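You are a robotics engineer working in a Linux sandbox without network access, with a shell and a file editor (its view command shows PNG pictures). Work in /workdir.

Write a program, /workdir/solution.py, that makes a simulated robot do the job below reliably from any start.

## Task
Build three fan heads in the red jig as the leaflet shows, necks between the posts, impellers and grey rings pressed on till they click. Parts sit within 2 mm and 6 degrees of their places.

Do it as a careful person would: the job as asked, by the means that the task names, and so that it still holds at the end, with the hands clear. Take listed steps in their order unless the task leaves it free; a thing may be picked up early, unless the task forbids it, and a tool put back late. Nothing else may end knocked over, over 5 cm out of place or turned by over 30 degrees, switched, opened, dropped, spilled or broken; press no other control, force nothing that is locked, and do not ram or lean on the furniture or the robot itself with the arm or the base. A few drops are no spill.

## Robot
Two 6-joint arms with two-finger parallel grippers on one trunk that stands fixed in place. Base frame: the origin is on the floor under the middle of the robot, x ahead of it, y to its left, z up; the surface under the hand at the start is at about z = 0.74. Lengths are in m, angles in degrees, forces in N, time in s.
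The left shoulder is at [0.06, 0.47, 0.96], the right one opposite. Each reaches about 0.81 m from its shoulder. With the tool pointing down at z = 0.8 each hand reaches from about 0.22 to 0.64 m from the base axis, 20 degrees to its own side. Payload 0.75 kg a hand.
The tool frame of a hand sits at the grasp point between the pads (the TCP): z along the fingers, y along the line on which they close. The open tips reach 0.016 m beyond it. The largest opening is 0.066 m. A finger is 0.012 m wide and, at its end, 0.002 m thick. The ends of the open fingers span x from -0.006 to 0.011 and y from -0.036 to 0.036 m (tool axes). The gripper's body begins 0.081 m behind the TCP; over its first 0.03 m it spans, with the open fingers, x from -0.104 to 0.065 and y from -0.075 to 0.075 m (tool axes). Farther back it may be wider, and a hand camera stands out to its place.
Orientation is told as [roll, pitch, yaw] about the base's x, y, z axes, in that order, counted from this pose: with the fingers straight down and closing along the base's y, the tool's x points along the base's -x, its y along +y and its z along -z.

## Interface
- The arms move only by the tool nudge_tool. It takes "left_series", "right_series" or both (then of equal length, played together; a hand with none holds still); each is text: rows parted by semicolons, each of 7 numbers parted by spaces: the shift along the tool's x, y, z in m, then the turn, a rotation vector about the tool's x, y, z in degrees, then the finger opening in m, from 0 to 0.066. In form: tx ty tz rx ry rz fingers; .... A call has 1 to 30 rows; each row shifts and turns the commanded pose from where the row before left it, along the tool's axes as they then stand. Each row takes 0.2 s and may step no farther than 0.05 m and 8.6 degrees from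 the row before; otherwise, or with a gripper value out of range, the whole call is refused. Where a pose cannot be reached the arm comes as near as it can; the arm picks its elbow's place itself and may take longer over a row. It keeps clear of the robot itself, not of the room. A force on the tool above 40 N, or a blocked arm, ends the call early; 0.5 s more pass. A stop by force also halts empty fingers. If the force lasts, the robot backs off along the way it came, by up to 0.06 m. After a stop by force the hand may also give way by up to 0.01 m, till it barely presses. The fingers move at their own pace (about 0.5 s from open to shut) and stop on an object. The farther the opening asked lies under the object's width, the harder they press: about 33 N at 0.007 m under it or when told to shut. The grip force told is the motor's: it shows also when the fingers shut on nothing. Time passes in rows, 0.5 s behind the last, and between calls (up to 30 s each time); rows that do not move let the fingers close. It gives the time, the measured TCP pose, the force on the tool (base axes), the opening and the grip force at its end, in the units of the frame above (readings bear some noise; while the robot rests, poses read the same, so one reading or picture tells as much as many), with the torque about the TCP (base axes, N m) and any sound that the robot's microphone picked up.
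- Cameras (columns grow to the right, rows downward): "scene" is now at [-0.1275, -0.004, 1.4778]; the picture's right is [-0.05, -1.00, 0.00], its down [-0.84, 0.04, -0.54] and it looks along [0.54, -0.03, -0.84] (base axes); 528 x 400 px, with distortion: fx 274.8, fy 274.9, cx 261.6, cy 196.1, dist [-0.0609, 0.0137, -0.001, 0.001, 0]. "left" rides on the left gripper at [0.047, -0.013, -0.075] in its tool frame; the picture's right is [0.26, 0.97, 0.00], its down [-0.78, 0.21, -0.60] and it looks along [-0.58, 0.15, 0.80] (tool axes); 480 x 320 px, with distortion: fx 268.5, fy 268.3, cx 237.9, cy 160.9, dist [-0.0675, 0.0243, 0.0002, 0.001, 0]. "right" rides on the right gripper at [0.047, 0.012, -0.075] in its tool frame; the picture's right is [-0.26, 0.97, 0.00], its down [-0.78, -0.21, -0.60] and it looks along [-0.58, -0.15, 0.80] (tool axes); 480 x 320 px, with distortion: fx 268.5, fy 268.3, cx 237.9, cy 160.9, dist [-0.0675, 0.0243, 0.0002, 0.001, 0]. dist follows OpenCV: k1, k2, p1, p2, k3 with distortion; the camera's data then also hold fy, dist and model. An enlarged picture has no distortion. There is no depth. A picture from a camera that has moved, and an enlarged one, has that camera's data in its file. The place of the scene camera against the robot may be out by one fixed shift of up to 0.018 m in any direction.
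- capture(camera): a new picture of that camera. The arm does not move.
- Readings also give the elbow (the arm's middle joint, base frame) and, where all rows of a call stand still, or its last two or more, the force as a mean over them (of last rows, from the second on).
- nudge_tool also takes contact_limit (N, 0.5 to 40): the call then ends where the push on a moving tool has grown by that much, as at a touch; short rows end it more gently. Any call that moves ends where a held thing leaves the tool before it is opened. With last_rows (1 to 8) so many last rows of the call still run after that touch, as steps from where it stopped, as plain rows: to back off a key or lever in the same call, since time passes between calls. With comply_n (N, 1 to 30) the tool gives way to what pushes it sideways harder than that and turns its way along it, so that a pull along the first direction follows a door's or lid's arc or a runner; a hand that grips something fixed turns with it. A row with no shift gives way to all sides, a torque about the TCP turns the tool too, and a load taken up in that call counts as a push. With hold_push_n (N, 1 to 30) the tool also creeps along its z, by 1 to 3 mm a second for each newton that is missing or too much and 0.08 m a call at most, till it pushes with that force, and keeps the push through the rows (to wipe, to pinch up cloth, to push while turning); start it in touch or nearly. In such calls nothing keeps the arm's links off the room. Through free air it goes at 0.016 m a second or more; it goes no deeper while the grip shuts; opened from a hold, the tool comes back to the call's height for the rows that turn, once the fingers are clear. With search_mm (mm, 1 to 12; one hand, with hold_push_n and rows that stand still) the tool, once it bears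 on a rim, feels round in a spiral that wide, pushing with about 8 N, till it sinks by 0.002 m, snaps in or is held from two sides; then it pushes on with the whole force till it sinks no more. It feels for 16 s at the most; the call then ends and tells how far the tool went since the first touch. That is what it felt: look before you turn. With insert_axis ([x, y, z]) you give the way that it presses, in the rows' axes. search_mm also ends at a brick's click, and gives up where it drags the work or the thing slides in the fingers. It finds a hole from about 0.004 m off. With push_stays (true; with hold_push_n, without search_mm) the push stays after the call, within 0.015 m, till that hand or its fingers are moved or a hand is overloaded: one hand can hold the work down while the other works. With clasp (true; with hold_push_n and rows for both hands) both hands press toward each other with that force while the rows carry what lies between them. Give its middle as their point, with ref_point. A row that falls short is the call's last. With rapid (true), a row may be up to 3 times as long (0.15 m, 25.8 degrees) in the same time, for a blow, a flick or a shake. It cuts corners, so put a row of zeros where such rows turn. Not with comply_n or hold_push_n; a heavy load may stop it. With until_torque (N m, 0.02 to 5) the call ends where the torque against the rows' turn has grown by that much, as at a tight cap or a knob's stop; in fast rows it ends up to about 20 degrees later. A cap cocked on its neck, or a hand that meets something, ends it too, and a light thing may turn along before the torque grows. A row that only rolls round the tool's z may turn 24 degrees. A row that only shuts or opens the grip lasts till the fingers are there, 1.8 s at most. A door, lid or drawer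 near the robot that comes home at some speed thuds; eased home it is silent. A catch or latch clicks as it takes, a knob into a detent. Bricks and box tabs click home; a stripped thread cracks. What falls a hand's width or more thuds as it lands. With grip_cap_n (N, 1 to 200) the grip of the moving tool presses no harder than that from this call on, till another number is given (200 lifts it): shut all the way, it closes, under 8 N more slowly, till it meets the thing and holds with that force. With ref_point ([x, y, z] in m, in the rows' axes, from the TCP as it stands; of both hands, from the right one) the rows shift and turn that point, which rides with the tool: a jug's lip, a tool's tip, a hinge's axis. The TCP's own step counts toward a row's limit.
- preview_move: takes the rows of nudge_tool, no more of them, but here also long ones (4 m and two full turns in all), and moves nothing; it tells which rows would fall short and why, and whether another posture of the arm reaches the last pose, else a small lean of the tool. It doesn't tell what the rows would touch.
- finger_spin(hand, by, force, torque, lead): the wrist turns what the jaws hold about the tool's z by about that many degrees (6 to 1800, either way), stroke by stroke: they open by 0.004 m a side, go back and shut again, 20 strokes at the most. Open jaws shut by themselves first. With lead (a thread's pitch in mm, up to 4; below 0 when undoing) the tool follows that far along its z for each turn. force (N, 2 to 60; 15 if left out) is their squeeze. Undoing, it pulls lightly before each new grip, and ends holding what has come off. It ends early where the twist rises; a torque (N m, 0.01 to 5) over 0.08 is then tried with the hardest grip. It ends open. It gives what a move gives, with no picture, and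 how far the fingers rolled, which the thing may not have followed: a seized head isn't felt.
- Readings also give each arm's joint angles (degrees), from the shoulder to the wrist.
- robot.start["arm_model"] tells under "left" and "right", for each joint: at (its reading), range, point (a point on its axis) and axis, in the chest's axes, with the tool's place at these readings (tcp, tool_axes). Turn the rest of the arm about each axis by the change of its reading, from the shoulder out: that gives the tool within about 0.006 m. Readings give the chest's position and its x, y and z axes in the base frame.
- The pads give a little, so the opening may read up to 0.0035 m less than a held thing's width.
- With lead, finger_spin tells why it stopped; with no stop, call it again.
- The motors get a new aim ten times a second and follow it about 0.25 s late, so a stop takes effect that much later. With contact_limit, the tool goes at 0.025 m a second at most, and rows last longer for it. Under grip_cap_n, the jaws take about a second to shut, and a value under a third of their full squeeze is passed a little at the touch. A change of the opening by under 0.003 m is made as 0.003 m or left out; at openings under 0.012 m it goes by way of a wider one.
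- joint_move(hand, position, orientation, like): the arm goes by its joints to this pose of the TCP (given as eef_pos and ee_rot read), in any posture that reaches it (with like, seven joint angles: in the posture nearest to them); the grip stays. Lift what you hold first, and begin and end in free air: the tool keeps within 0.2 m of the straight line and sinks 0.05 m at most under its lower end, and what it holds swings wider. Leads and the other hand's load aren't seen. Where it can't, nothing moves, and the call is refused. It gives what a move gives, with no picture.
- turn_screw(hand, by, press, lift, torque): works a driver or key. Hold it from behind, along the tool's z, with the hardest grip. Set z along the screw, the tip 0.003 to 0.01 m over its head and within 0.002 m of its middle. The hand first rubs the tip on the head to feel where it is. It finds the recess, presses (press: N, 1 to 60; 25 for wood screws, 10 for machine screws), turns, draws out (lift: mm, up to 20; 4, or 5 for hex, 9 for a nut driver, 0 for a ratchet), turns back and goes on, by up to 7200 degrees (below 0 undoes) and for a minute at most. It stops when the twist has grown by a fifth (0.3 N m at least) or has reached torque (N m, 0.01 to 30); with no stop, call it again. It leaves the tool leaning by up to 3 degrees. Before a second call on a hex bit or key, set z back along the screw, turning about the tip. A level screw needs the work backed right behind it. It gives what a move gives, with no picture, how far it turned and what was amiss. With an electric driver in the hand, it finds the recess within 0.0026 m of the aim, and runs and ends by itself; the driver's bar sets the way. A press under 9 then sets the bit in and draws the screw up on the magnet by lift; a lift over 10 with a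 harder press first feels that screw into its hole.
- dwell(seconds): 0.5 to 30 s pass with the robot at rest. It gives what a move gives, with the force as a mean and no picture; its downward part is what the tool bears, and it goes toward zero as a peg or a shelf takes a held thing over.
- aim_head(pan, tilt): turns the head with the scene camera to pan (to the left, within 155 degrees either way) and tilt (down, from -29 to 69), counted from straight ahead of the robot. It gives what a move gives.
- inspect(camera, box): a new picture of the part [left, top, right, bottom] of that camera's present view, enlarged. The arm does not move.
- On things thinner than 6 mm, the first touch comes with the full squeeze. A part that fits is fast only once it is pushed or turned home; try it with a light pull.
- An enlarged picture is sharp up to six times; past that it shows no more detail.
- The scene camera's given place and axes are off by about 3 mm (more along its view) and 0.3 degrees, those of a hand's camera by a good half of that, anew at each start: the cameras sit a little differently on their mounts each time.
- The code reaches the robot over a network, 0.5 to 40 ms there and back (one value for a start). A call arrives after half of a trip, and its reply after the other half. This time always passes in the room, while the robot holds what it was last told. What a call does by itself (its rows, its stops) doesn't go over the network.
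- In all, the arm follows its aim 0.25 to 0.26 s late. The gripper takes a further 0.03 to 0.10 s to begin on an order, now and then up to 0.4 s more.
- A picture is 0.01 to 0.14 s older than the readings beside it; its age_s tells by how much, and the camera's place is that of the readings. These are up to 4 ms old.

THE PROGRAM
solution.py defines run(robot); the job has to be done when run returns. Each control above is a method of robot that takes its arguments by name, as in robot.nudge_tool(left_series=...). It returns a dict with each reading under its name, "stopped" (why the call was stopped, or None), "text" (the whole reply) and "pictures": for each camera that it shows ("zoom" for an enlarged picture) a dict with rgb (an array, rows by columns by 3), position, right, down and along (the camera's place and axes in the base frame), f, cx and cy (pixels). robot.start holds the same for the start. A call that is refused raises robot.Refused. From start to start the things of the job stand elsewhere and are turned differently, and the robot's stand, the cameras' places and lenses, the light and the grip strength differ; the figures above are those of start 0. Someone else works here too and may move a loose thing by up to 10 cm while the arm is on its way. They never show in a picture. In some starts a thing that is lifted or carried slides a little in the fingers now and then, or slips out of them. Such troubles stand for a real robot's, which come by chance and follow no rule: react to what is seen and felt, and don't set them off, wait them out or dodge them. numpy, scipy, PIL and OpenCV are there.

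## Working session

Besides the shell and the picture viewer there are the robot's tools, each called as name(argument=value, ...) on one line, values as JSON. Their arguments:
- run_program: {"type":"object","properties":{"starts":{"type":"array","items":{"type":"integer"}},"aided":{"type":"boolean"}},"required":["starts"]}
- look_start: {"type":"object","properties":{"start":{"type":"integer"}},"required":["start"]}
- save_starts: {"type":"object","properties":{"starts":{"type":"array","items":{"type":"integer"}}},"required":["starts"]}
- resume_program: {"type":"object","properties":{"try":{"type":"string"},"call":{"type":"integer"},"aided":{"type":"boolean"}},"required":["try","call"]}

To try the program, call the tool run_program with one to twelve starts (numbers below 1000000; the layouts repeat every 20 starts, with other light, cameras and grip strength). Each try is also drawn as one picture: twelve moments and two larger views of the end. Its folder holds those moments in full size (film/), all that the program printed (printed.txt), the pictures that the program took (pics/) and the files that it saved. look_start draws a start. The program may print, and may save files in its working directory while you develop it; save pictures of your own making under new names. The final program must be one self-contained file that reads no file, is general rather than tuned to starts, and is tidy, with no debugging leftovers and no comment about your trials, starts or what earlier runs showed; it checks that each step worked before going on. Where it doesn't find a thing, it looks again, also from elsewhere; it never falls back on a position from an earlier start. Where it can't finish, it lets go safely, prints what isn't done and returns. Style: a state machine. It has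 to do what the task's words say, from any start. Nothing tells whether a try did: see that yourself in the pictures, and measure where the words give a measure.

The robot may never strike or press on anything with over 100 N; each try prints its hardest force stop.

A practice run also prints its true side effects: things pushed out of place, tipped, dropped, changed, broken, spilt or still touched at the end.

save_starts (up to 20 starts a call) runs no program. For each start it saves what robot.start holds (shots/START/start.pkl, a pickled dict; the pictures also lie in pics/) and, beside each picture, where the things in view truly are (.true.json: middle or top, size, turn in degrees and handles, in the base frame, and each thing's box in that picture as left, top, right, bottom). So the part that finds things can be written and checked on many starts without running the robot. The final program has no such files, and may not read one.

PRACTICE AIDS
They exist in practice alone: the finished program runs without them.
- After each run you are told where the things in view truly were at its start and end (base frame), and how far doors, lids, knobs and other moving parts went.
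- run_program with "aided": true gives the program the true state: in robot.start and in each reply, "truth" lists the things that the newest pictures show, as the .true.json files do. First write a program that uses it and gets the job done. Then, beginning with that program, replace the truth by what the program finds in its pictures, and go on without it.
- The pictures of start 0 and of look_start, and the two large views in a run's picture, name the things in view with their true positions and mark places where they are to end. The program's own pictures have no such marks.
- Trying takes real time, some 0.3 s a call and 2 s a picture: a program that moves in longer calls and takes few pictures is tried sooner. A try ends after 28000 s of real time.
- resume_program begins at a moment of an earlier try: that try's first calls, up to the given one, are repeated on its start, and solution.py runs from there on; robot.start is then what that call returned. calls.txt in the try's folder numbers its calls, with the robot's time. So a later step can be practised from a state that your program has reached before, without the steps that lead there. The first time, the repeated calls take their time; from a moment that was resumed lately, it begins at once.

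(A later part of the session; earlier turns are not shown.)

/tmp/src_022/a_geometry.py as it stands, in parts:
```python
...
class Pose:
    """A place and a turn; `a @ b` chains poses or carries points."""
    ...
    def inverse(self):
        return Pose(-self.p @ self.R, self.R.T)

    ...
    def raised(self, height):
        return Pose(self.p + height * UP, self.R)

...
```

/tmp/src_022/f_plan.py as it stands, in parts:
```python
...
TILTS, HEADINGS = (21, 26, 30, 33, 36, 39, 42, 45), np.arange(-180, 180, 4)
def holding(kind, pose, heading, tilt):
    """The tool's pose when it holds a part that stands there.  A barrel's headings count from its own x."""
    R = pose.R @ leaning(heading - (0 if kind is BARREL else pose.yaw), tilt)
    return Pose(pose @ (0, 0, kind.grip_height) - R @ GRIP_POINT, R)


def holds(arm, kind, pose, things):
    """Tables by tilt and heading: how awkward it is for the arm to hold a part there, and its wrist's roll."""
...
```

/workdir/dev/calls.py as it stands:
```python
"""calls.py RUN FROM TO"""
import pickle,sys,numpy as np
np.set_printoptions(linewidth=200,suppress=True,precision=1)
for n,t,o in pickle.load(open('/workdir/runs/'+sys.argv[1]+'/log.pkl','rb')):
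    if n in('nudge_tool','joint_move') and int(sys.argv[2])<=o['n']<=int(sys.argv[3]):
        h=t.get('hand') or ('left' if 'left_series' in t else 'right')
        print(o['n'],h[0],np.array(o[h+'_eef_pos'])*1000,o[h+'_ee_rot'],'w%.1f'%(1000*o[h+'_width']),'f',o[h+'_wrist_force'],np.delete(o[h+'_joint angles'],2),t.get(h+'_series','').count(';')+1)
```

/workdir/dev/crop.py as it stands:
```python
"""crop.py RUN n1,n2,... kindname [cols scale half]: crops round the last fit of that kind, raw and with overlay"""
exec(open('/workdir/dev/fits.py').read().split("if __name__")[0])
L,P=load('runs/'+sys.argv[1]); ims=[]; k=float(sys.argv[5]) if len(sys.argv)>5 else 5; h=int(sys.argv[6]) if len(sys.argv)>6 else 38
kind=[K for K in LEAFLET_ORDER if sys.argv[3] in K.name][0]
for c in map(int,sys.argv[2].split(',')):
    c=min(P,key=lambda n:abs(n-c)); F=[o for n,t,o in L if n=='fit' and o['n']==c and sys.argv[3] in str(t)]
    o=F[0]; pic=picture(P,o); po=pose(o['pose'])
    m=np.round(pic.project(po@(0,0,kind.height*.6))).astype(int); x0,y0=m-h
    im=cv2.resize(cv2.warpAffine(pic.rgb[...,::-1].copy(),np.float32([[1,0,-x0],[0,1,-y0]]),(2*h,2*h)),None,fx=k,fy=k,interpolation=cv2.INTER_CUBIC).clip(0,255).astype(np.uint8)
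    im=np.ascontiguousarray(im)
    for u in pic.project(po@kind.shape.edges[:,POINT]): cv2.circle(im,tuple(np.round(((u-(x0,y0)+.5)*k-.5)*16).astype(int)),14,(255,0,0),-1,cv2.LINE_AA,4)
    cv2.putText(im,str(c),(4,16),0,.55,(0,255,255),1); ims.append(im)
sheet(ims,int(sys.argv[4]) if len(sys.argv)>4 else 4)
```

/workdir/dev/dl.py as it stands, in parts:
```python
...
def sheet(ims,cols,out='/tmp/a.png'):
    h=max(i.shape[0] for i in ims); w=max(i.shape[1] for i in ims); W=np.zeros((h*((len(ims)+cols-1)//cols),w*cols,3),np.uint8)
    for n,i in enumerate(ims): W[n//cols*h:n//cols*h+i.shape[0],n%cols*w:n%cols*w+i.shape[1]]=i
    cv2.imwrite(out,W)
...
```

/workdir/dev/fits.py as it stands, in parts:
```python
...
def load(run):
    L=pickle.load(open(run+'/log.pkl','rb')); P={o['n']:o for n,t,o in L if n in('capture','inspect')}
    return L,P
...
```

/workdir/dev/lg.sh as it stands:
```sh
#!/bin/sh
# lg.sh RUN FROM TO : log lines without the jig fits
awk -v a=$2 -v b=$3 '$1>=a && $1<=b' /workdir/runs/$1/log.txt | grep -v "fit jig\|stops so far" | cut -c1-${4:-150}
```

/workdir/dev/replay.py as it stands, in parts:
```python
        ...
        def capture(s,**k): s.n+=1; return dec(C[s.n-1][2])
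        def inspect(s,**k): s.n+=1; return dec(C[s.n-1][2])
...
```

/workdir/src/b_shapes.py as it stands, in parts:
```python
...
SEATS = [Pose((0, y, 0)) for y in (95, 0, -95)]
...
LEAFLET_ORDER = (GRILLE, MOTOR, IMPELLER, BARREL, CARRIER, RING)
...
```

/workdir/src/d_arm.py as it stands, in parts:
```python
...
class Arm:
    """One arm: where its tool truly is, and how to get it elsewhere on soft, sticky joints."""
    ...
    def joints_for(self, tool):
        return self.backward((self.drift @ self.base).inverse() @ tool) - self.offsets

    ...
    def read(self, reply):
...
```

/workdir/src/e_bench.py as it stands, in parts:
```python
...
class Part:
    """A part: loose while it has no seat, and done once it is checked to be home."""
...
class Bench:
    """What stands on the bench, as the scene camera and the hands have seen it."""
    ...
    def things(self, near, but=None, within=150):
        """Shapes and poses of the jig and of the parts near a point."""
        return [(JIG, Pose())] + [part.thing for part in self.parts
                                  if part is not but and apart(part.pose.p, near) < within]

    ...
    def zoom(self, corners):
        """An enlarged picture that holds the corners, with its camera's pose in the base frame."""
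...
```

View /tmp/a.png

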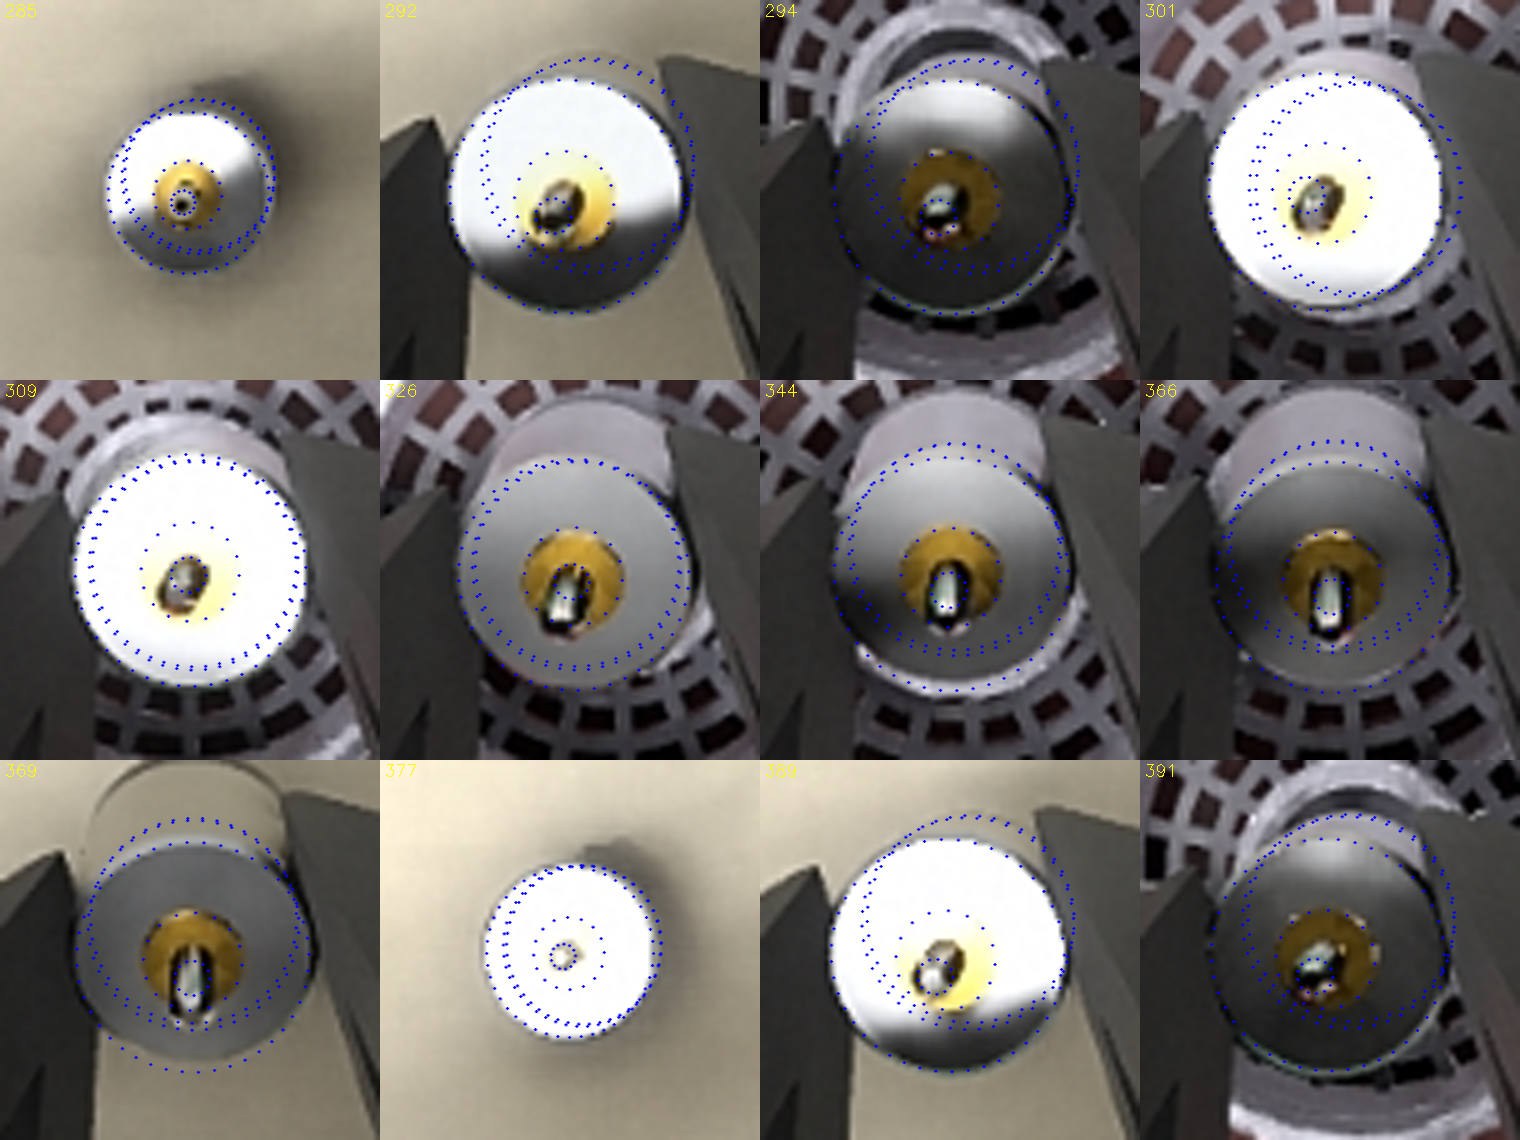

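```bash
cd /workdir
sed -n '205,213p' runs/024_start56/calls.txt | cut -c1-200; cat dev/log.py; cp solution.py /tmp/solution_traced.py
cat > solution.py <<'EOF'
import numpy as np, pickle
def run(robot):
    out=[]
    def shots():
        out.append(robot.capture(camera="left")["pictures"]["left"])
        for b in ([182,90,302,170],[202,103,282,157]):
            out.append(robot.inspect(camera="left",box=b)["pictures"]["zoom"])
    shots()
    for r in ("0 0 0 0 0 0","0 0 -0.01 0 4 0","0 0 -0.01 4 0 0","0 0 0 0 -8 0","0 0 0 -8 0 0"):
        robot.nudge_tool(left_series=r+" 0; 0 0 0 0 0 0 0"); shots()
    pickle.dump(out,open('zoom.pkl','wb'))
    print({k:v for k,v in out[1].items() if k!='rgb'}, out[1]['rgb'].shape)
    print({k:v for k,v in out[0].items() if k!='rgb'})
EOF
```

```text
205 339.4 s nudge_tool
206 340.1 s nudge_tool
207 341.4 s nudge_tool
208 342.4 s nudge_tool
209 342.4 s capture
210 347.2 s nudge_tool
211 347.2 s capture
212 348.0 s nudge_tool
213 348.8 s nudge_tool


import pickle, time, traceback, sys
np.set_printoptions(linewidth=200, suppress=True, precision=1, legacy='1.25')
LOG = []; TXT = []; NOW = {'t': 0, 'n': 0}
def plain(v):
    if isinstance(v, Pose): return ('Pose', v.p, v.R)
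    if isinstance(v, (list, tuple)): return [plain(x) for x in v]
    return v
class Logged:
    def __init__(s, r): s.r = r; s.start = r.start; s.Refused = r.Refused; LOG.append(('start', {}, r.start))
    def __getattr__(s, n):
        def f(**k):
            o = getattr(s.r, n)(**k); NOW['n'] += 1; NOW['t'] = o.get('t', NOW['t'])
            c = dict(o); c['n'] = NOW['n']
            if o.get('pictures'):
                c['pictures'] = {a: dict(b, rgb=cv2.imencode('.png', b['rgb'])[1]) for a, b in o['pictures'].items()}
            LOG.append((n, k, c))
            extra = [l for l in o['text'].split('\n') if n not in ('capture', 'inspect') and not l.startswith(('t:', 'left_', 'right_', 'left joints', 'right joints', 'chest', 'head pan', 'stops so far'))]
            if extra or o.get('stopped'): say('  !!', n, o.get('stopped'), extra)
            return o
        return f
def say(*a): TXT.append('%4d %5.0f ' % (NOW['n'], NOW['t']) + ' '.join(str(x) for x in a))
def note(tag, **k):
    LOG.append(('note', tag, k))
    if tag != 'stiff': say('   ', tag, *['%s=%s' % (a, round(b, 2) if isinstance(b, float) else b) for a, b in k.items()])
_fit = Fit.__init__
def _logged_fit(s, picture, shape, guess, doubt, others=(), *a, **k):
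    _fit(s, picture, shape, guess, doubt, others, *a, **k)
    if picture.size[0] == 528 and NOW.get('state') in ('survey', 'begin'): return
    if NOW.get('state') == 'search' and s.match < 0.5: return
    names = {id(K.shape): K.name for K in LEAFLET_ORDER}; names[id(JIG)] = 'jig'
    nm = names.get(id(shape), 'built' if not shape.solids else 'fingers')
    LOG.append(('fit', nm, dict(n=NOW['n'], camera=plain(picture.camera), guess=plain(guess), pose=plain(s.pose), match=s.match, count=s.count, doubt=doubt, a=plain(a), k={x: plain(y) for x, y in k.items()},
        others=[(names.get(id(o), 'fingers'), plain(p)) for o, p in others], edges=s.edges.astype(np.float32) if s.count else None, agrees=s.agrees if s.count else None)))
    say('      fit', nm, '%.2f/%d' % (s.match, s.count), guess.step_to(s.pose))
Fit.__init__ = _logged_fit
def save():
    with open('log.txt', 'w') as f: f.write('\n'.join(TXT) + '\n')
    with open('log.pkl', 'wb') as f: pickle.dump(LOG, f)
def traced(name):
    f = getattr(Job, name)
    def g(s, *a, **k):
        NOW['state'] = name; c = s.carry
        say(name, *((s.arm.name, s.part.kind.name, s.part.pose.p, 'seat', c.seat, 't%d h%d/%d' % (c.tilt, c.first_heading, c.last_heading)) if name == 'approach' else ()))
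        return f(s, *a, **k)
    g.__name__ = name; setattr(Job, name, g)
```

resume_program(try="024_start56", call=211)

```text
start 56: the program ran to its end; ended at 353 s after 23 calls; force stops 0; side effects: head motor1 is still touched; picture: runs/025_start56/film.png
truly, at the start (base frame, m): rear grille middle [0.57, 0.172, 0.752], turned -57.0 degrees; small motor middle [0.467, -0.349, 0.758], turned 39.0 degrees; head barrel middle [0.488, 0.14, 0.762], turned -73.0 degrees; circuit board carrier middle [0.621, -0.334, 0.752], turned 173.0 degrees; rear grille middle [0.536, 0.26, 0.752], turned -34.0 degrees; small motor middle [0.474, -0.438, 0.758], turned 48.0 degrees; head barrel middle [0.453, 0.222, 0.762], turned -68.0 degrees; circuit board carrier middle [0.629, -0.423, 0.752], turned -8.0 degrees; rear grille middle [0.5, 0.34, 0.752], turned 134.0 degrees; small motor middle [0.483, -0.53, 0.758], turned -59.0 degrees; head barrel middle [0.417, 0.302, 0.762], turned -62.0 degrees; circuit board carrier middle [0.635, -0.512, 0.752], turned -62.0 degrees; black impeller middle [0.535, -0.345, 0.752], turned 100.0 degrees; grey front ring middle [0.648, 0.211, 0.75], turned -97.0 degrees; black impeller middle [0.548, -0.433, 0.752], turned 169.0 degrees; grey front ring middle [0.613, 0.29, 0.75], turned -72.0 degrees
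truly, at the end (base frame, m): rear grille middle [0.593, 0.034, 0.758], turned -85.0 degrees; small motor middle [0.583, 0.043, 0.806], turned 97.0 degrees; head barrel middle [0.488, 0.14, 0.762], turned -73.0 degrees; circuit board carrier middle [0.621, -0.334, 0.752], turned 173.0 degrees; rear grille middle [0.593, -0.06, 0.758], turned -59.0 degrees; small motor middle [0.474, -0.438, 0.758], turned 48.0 degrees; head barrel middle [0.453, 0.222, 0.762], turned -68.0 degrees; circuit board carrier middle [0.629, -0.423, 0.752], turned -8.0 degrees; rear grille middle [0.593, -0.155, 0.758], turned 22.0 degrees; small motor middle [0.483, -0.53, 0.758], turned -59.0 degrees; head barrel middle [0.417, 0.302, 0.762], turned -62.0 degrees; circuit board carrier middle [0.635, -0.512, 0.752], turned -62.0 degrees; black impeller middle [0.535, -0.345, 0.752], turned 100.0 degrees; grey front ring middle [0.648, 0.211, 0.75], turned -97.0 degrees; black impeller middle [0.548, -0.433, 0.752], turned 169.0 degrees; grey front ring middle [0.613, 0.29, 0.75], turned -72.0 degrees
{'position': array([0.5934, 0.038 , 0.889 ]), 'right': array([-0.6769, -0.734 ,  0.0544]), 'down': array([-0.7209,  0.676 ,  0.153 ]), 'along': array([-0.1491,  0.0643, -0.9867]), 'f': 1065.5, 'cx': 223.7, 'cy': 283.8, 'age_s': 0.103} (320, 480, 3)
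{'position': array([0.5934, 0.038 , 0.889 ]), 'right': array([-0.6769, -0.734 ,  0.0544]), 'down': array([-0.7208,  0.676 ,  0.153 ]), 'along': array([-0.1491,  0.0643, -0.9867]), 'f': 268.5, 'cx': 237.9, 'cy': 160.9, 'fy': 268.3, 'dist': array([-0.0675,  0.0243,  0.0002,  0.001 ,  0.    ]), 'model': 'radial', 'age_s': 0.097}
```

```bash
cd /workdir && cp /tmp/solution_traced.py solution.py && python3 -c "
exec(open('dev/dl.py').read())
Z=pickle.load(open('runs/025_start56/zoom.pkl','rb'))
sheet([z['rgb'][...,::-1] for z in Z[1::3]],3)
print(Z[2]['f'],Z[2]['cx'],Z[2]['cy'])"
```

```text
1580.7 215.6 342.9
```

View /tmp/a.png

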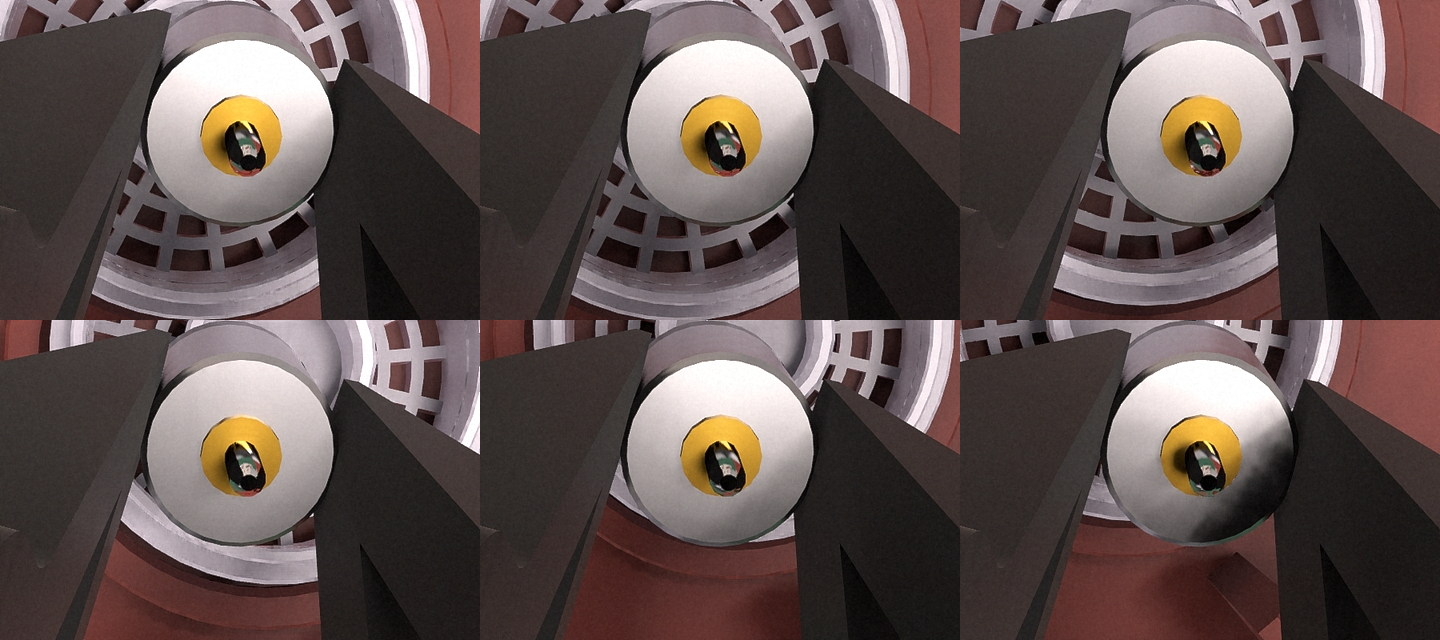

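```bash
cd /workdir && export OMP_NUM_THREADS=1 && python3 - <<'EOF'
import pickle,numpy as np
np.set_printoptions(linewidth=200,suppress=True,precision=2)
for run,ns in (('024_start56',(282,284)),('024_start57',(101,102))):
    L=pickle.load(open('runs/%s/log.pkl'%run,'rb'))
    if run[-1]=='6':
        m=L[0][2]['arm_model']['left']; print(m.keys() if isinstance(m,dict) else type(m))
        for j in (m['joints'] if 'joints' in m else m): print(j)
    for n,t,o in L:
        if n=='nudge_tool' and o['n'] in ns: print(o['n'],t); print([l for l in o['text'].split('\n') if 'reach' in l or 'joint angles' in l or 'eef' in l])
EOF
python3 dev/calls.py 024_start56 276 290; grep -h "!!" runs/02[1-4]*/log.txt | grep -v "stops so far\|heard\|snap" | cut -c1-260 | head -30
```

```text
dict_keys(['at', 'range', 'point', 'axis', 'slides', 'tcp', 'tool_axes'])
at
range
point
axis
slides
tcp
tool_axes
282 {'left_series': '-0.0044733 0.0009816 0.0039096 -0.1492498 -0.6368911 -0.1903028 0.0000000; 0.0000000 0.0000000 0.0000000 0.0000000 0.0000000 0.0000000 0.0000000'}
['left_eef_pos: [0.5902, 0.0357, 0.7828]', 'left_joint angles: [38.5, 70.0, 0.0, 28.4, 3.3, 56.0, 162.3]', 'right_eef_pos: [0.3005, -0.4691, 1.001]', 'right_joint angles: [4.7, -27.2, 0.0, 128.0, -5.8, 70.9, -143.7]']
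284 {'left_series': '-0.0066744 0.0007621 0.0052704 -0.0302897 -1.0266794 -0.4119258 0.0000000; 0.0000000 0.0000000 0.0000000 0.0000000 0.0000000 0.0000000 0.0000000'}
['left_eef_pos: [0.5902, 0.0357, 0.7828]', 'left_joint angles: [38.5, 70.0, 0.0, 28.4, 3.3, 56.0, 162.4]', 'left hand out of reach, approached as far as the arm can: row 1 (row 1: joint 2 at its end (1 is at the shoulder); short by 0.008 m and 1.0 degrees)', 'right_eef_pos: [0.3005, -0.4691, 1.001]', 'right_joint angles: [4.7, -27.2, 0.0, 128.0, -5.8, 70.9, -143.7]']
101 {'left_series': '0.0050657 0.0004304 -0.0026128 -0.0624778 0.6344932 -0.5926031 0.0000000'}
['left_eef_pos: [0.4836, -0.0598, 0.7774]', 'left_joint angles: [58.8, 70.7, 0.0, 31.4, -31.5, 56.9, -117.6]', 'right_eef_pos: [0.3006, -0.4697, 1.001]', 'right_joint angles: [4.9, -27.2, 0.0, 128.0, -6.2, 70.8, -143.5]']
102 {'left_series': '-0.0181617 -0.0056874 0.0172372 0.9418104 -1.2885757 0.8077541 0.0000000; 0.0000000 0.0000000 0.0000000 0.0000000 0.0000000 0.0000000 0.0000000'}
['left_eef_pos: [0.4832, -0.0603, 0.7696]', 'left_joint angles: [58.9, 70.9, 0.0, 33.0, -32.9, 55.1, -115.8]', 'left hand out of reach, approached as far as the arm can: row 1 (row 1: joint 2 at its end (1 is at the shoulder); short by 0.009 m and 1.0 degrees)', 'right_eef_pos: [0.3006, -0.4697, 1.001]', 'right_joint angles: [4.9, -27.2, 0.0, 128.0, -6.2, 70.8, -143.5]']
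276 l [589.4  37.  782.6] [-4.7, 24.4, 122.8] w16.7 f [-10.3, 8.6, 4.1] [ 38.4  71.   26.2   3.7  58.2 160.9] 2
278 l [590.4  35.8 782.7] [-4.8, 25.2, 123.4] w16.7 f [9.4, -6.5, 7.8] [ 38.4  70.5  27.4   3.6  56.7 161.5] 2
280 l [590.3  35.7 782.8] [-4.8, 25.3, 123.4] w16.7 f [-13.4, 11.2, 7.4] [ 38.4  70.2  28.1   3.6  56.2 161.6] 2
282 l [590.2  35.7 782.8] [-4.8, 25.3, 124.0] w16.7 f [-6.3, 6.9, 9.5] [ 38.5  70.   28.4   3.3  56.  162.3] 2
284 l [590.2  35.7 782.8] [-4.9, 25.3, 124.0] w16.7 f [-5.5, 5.7, 8.7] [ 38.5  70.   28.4   3.3  56.  162.4] 2
285 l [587.2  38.  772.4] [-4.5, 24.2, 124.2] w27.5 f [-0.1, 0.2, 5.8] [ 38.5  70.8  28.5   3.3  56.3 162.4] 2
286 l [586.   39.4 802.1] [-4.5, 23.5, 124.2] w27.5 f [2.4, -1.4, -4.7] [ 38.6  68.4  27.5   2.9  60.3 162.7] 3
287 l [584.6  40.6 809.4] [-4.3, 22.9, 124.2] w27.5 f [5.2, -2.6, -5.0] [ 38.6  67.8  27.    2.9  62.  162.7] 1
288 l [586.9  39.1 817.7] [-4.7, 23.6, 124.2] w27.5 f [12.4, -9.7, -4.6] [ 38.6  67.6  25.9   2.6  62.4 163. ] 1
289 l [587.2  40.2 843.9] [-4.8, 23.4, 124.5] w27.5 f [15.1, -11.3, -3.3] [ 38.6  67.2  21.7   2.2  67.2 163.6] 6
290 l [586.6  39.8 844.2] [-4.6, 23.3, 124.6] w65.6 f [6.5, -5.3, -4.8] [ 38.6  67.3  21.6   2.3  67.4 163.6] 3
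 408   456   !! nudge_tool stopped in row 6 (right hand): the held thing left the tool; the commanded pose is now the measured one ['stopped in row 6 (right hand): the held thing left the tool; the commanded pose is now the measured one']
 523   864   !! nudge_tool stopped in row 19 (right hand): the force on the tool passed its limit at 50 N (the readings are from after the stop); the commanded pose is now the measured one ['stopped in row 19 (right hand): the force on the tool passed its limi
 284   392   !! nudge_tool None ['left hand out of reach, approached as far as the arm can: row 1 (row 1: joint 2 at its end (1 is at the shoulder); short by 0.008 m and 1.0 degrees)']
 102   164   !! nudge_tool None ['left hand out of reach, approached as far as the arm can: row 1 (row 1: joint 2 at its end (1 is at the shoulder); short by 0.009 m and 1.0 degrees)']
```

```bash
cd /workdir && export OMP_NUM_THREADS=1 && python3 - <<'EOF'
import pickle,numpy as np
L=pickle.load(open('runs/024_start56/log.pkl','rb'))
m=L[0][2]['arm_model']['left']; print(m['range'])
EOF
sh dev/lg.sh 024_start57 88 125 | grep -v "  fit" | cut -c1-160; grep -h APPROACH runs/024_start5[67]/log.txt | cut -c12-100 | head -70; cat dev/an20.py
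```

```text
[[-175.0, 175.0], [-104.0, 70.0], [0.0, 0.0], [2.0, 178.0], [-175.0, 175.0], [-105.0, 126.0], [-175.0, 175.0]]
  94   159 ### SETBACK the arm does not settle
  94   159 ALIGN
  95   159     watch True slide [-0.1  0.1  0.1  0.5  0.6  0.1] at [-2.5  2.2  5.3  1.8  1.3  2.3] f [  9.3 -16.9  -4.4]
  99   162     watch True slide [-0.1  0.1  0.1  0.3  0.6  0. ] at [ 0.3 -0.5 10.2  0.9  0.9  3.6] f [-5.4 10.1  2. ]
 101   163 LOWER [-0.1 -0.8 -4.3 -0.7 -0.6 -4.7]
 102   164   !! nudge_tool None ['left hand out of reach, approached as far as the arm can: row 1 (row 1: joint 2 at its end (1 is at the shoulder); s
 102   164 ### SETBACK a move was cut short: a pose was out of reach
 102   164 RECOVER
 108   172 GAUGE
 114   180     triangulate 3 [ 0.2 -0.3  0.3] tilt 0 proof 0.75
 114   180    POSE gauge rear grille [ 0.2 -0.3  0. ] tilt 0 yaw -17 True 1 True
 114   180 SEARCH
 114   180 APPROACH left rear grille [-29.4 449.6  -6.2] seat None t26 h8/-52 c15
 116   187 GRASP
 123   192 LIFT w 54.4 e [ 0.6  0.2 -0.   0.2 -0.8 -0.3]
 125   193     watch True slide [ 0.1 -0.  -0.   0.4  0.2 -0. ]
 125   193 TRANSPORT
APPROACH left rear grille [-22.5 232.8  -6. ] seat 0 t33 h16/-12 c8
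APPROACH left rear grille [-57.2 320.5  -6.1] seat None t30 h-84/-68 c13
APPROACH right rear grille [-257.3   62.4   -9.7] seat 1 t30 h52/12 c5
APPROACH left rear grille [-92.5 400.7  -6. ] seat None t26 h12/-52 c12
APPROACH right rear grille [-258.7   60.2   -9.7] seat 2 t30 h52/4 c3
APPROACH right motor [-125.2 -290.    -6.4] seat None t26 h32/76 c11
APPROACH left motor [-258.3   59.8   -9.7] seat 0 t30 h-68/-52 c5
APPROACH right motor [-117.8 -379.5   -6.4] seat None t26 h20/76 c11
APPROACH left motor [-257.1   59.7   -9.7] seat 0 t30 h-68/-52 c5
APPROACH left rear grille [ 0.4 94.4  0. ] seat 0 t39 h-8/-8 c9
APPROACH left motor [-258.2   60.4   -9.5] seat 0 t30 h-68/-52 c5
APPROACH right motor [-108.6 -471.6   -6.5] seat 1 t30 h8/52 c5
APPROACH right impeller [ -59.5 -285.    -5.6] seat 1 t30 h28/52 c2
APPROACH left barrel [-94.3 203.2  -6.6] seat None t30 h-120/-120 c9
APPROACH right barrel [-265.6  136.    -9.7] seat 1 t30 h20/20 c2
APPROACH right circuit board carrier [  29.4 -275.    -6.3] seat 1 t30 h0/24 c2
APPROACH left grey ring [ 55.3 271.4  -6. ] seat None t30 h-40/-72 c13
APPROACH right grey ring [-266.6  135.2   -9.7] seat 1 t30 h80/56 c5
APPROACH left rear grille [-43.6 267.9  -6.2] seat 0 t30 h-12/-4 c5
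APPROACH left rear grille [-34.3 361.9  -6.2] seat 1 t33 h8/-12 c12
APPROACH left rear grille [-29.4 449.6  -6.2] seat None t26 h8/-52 c15
APPROACH right rear grille [-158.9   50.5   -9.7] seat 2 t30 h68/136 c6
APPROACH right motor [ -69.1 -261.4   -6.3] seat 0 t30 h-16/16 c7
APPROACH right motor [ -83.6 -350.1   -6.4] seat 1 t21 h-8/4 c5
APPROACH right motor [ -97.2 -441.5   -6.4] seat 2 t21 h-24/4 c6
APPROACH right impeller [  -4.2 -273.    -5.7] seat 0 t30 h0/32 c3
APPROACH right impeller [ -13.  -361.8   -5.9] seat 1 t26 h-8/20 c3
APPROACH right impeller [ -30.1 -448.    -5.7] seat 2 t26 h-24/20 c4
APPROACH left barrel [-121.3  274.4   -6.3] seat 0 t30 h-52/-52 c5
APPROACH left barrel [-114.3  364.8   -6.3] seat 1 t30 h-60/-60 c7
APPROACH left barrel [-109.7  453.9   -6.5] seat None t30 h-120/-120 c11
APPROACH right barrel [-159.5   52.1   -9.7] seat 2 t30 h40/40 c2
APPROACH right circuit board carrier [  84.8 -284.8   -6.3] seat 0 t30 h4/32 c2
APPROACH right circuit board carrier [  70.5 -373.3   -6.4] seat 1 t30 h-4/24 c2
APPROACH right circuit board carrier [  54.7 -460.3   -6.3] seat 2 t30 h-20/24 c2
APPROACH left grey ring [ 43.3 266.5  -6.3] seat 0 t30 h-40/-80 c5
APPROACH left grey ring [ 47.9 352.6  -5.8] seat 1 t30 h-32/-64 c6
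APPROACH left grey ring [ 56.2 443.   -6.1] seat None t30 h-24/-68 c12
APPROACH right grey ring [-158.8   53.8   -9.7] seat 2 t30 h68/52 c5
"""seat feasibility over jig positions"""
exec(open('/workdir/dev/dl.py').read())
class R: start=pickle.load(open('/workdir/shots/0/start.pkl','rb'))
A=[Arm(R(),h) for h in ('left','right')]
for jx,jy in ((460,0),(470,-80),(540,-30),(580,0),(595,5),(610,0),(595,-74),(610,-80),(610,-40),(620,0)):
    b=Bench(R()); b.base=Pose((jx,jy,750)).inverse()
    for a in A: a.base=b.base
    out=[]
    for K in LEAFLET_ORDER:
        o=''
        for s in range(3):
            goal=SEATS[s].raised(K.seated); p=Part(K,goal,False)
            W=[(v[0],a.name[0],k[0],v[1]) for a in A for k,v in holds(a,K,goal,b.things(goal.p,None,210)).items()]
            o+=' %.0f%s%d/%d'%min(W) if W else ' NONE'
            p.seat=s; b.parts.append(p)
        out.append(K.name[-6:-2]+o)
    print(jx,jy,' | '.join(out))
```

```bash
cd /workdir && export OMP_NUM_THREADS=1 && cat > dev/an20.py <<'EOF'
"""seat feasibility over jig positions"""
exec(open('/workdir/dev/dl.py').read())
class R: start=pickle.load(open('/workdir/shots/0/start.pkl','rb'))
A=[Arm(R(),h) for h in ('left','right')]
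for jx,jy in ((470,-80),(540,-30),(580,0),(595,5),(605,0),(595,-74),(605,-80),(605,-40),(620,0)):
    b=Bench(R()); b.base=Pose((jx,jy,750)).inverse()
    for a in A: a.base=b.base
    out=[]
    for K in LEAFLET_ORDER:
        o=''
        for s in range(3):
            goal=SEATS[s].raised(K.seated); p=Part(K,goal); W=[]; Q=[]
            for a in A:
                C=holds(a,K,goal,b.things(goal.p,None,210))[0]
                for i,j in zip(*np.nonzero(np.isfinite(C))):
                    q=a.joints_for(holding(K,goal,HEADINGS[j],TILTS[i])); W.append((C[i,j],a.name[0],TILTS[i],HEADINGS[j],q[1])); Q.append(q[1])
            o+=' %.0f%s%d/%d q%.0f(%.0f)'%(*min(W),min(Q)) if W else ' NONE'
            p.seat=s; b.parts.append(p)
        out.append(K.name[-6:-2]+o)
    print(jx,jy,' | '.join(out[:4]))
EOF
python3 dev/an20.py; python3 - <<'EOF'
import json,glob
for s in range(20):
    f=glob.glob('/workdir/shots/%d/**/*scene*.true.json'%s,recursive=True)
    if f:
        T=json.load(open(f[0])); T=T if isinstance(T,list) else T.get('things',T)
        if s==0: print(T[:1] if isinstance(T,list) else T)
        print(s,[ (t.get('name'),t.get('middle') or t.get('top')) for t in T if 'jig' in str(t.get('name'))])
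EOF
```

```text
470 -80 gril 2r30/4 q59(49) 2r30/4 q45(41) 3r30/4 q35(33) | mot 2r30/96 q58(45) 3r26/8 q43(38) 3r26/8 q33(31) | pell 1r30/24 q51(42) 1r30/24 q38(36) 1r30/24 q29(28) | barr 1r30/20 q51(41) 1r30/24 q37(35) 1r30/24 q28(27)
540 -30 gril 2l30/-4 q55(50) 2r30/4 q61(54) 2r30/4 q47(44) | mot 2l30/-12 q52(47) 2r30/12 q57(51) 2r26/8 q46(41) | pell 1l30/-20 q48(44) 1r30/20 q53(47) 1r30/20 q41(39) | barr 1l30/-12 q49(43) 1r30/16 q54(46) 1r30/16 q41(38)
580 0 gril 2l30/-4 q56(51) 6r45/8 q68(64) 2r30/4 q56(51) | mot 2l30/-12 q53(49) 6l33/-52 q65(62) 2r30/12 q53(49) | pell 1l30/-16 q51(46) 3l36/-28 q62(56) 1r30/16 q51(46) | barr 1l30/-12 q51(45) 3r36/32 q60(56) 1r30/12 q51(45)
595 5 gril 2l30/-4 q58(52) 7l45/-8 q70(66) 2r30/4 q60(53) | mot 2l30/-12 q55(51) 7l33/-48 q68(65) 2r30/12 q57(52) | pell 1l30/-16 q53(47) 3l39/-28 q62(58) 1r30/16 q54(48) | barr 1l30/-12 q53(46) 3r42/28 q62(57) 1r30/12 q54(47)
605 0 gril 2l30/-4 q61(54) 9l45/-12 q72(69) 2r30/4 q61(54) | mot 2l30/-12 q58(53) 10l36/-48 q69(68) 2r30/12 q58(53) | pell 1l30/-12 q56(49) 4l42/-32 q63(61) 1r30/12 q56(49) | barr 1l30/-12 q55(48) 4r42/28 q63(60) 1r30/12 q55(48)
595 -74 gril 5l42/-8 q67(63) 2r30/4 q63(55) 2r30/4 q50(46) | mot 5l33/-48 q64(61) 2r30/12 q59(54) 2r30/12 q47(45) | pell 2l36/-28 q60(56) 1r30/16 q57(49) 1r30/12 q45(42) | barr 2l36/-28 q60(55) 1r30/16 q56(49) 1r30/12 q45(41)
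605 -80 gril 7l45/-8 q70(66) 3r30/4 q64(56) 2r30/4 q50(47) | mot 7l33/-48 q68(64) 3r30/12 q60(54) 2r30/12 q48(45) | pell 3l39/-28 q62(58) 1r30/20 q57(50) 1r30/12 q46(43) | barr 3l39/-28 q61(58) 1r30/20 q56(49) 1r30/12 q45(42)
605 -40 gril 4l36/-8 q64(59) 5r39/8 q66(61) 2r30/4 q55(50) | mot 3l30/-52 q63(58) 5r33/48 q63(60) 2r30/12 q52(49) | pell 2l33/-24 q59(53) 2r33/28 q61(55) 1r30/12 q50(46) | barr 2l33/-24 q58(52) 2r36/24 q59(54) 1r30/12 q50(45)
620 0 gril 2l30/-8 q63(56) 12l45/-16 q74(74) 2r30/8 q63(56) | mot 3l30/-12 q61(55) 16l45/-16 q72(72) 3r30/12 q61(55) | pell 1l30/-20 q58(51) 5l45/-32 q64(64) 1r30/20 q58(51) | barr 1l30/-20 q57(50) 4r45/32 q64(64) 1r30/20 q57(50)
[{'name': 'rear grille', 'centre': [0.57, 0.167, 0.752], 'size': [0.056, 0.056, 0.017], 'yaw': -80.0, 'tilt': 0, 'foot_top_z': [0.744, 0.761], 'box': [200, 136, 216, 149]}]
0 []
1 []
2 []
3 []
4 []
5 []
6 []
7 []
8 []
9 []
10 []
11 []
12 []
13 []
14 []
15 []
16 []
17 []
18 []
19 []
```

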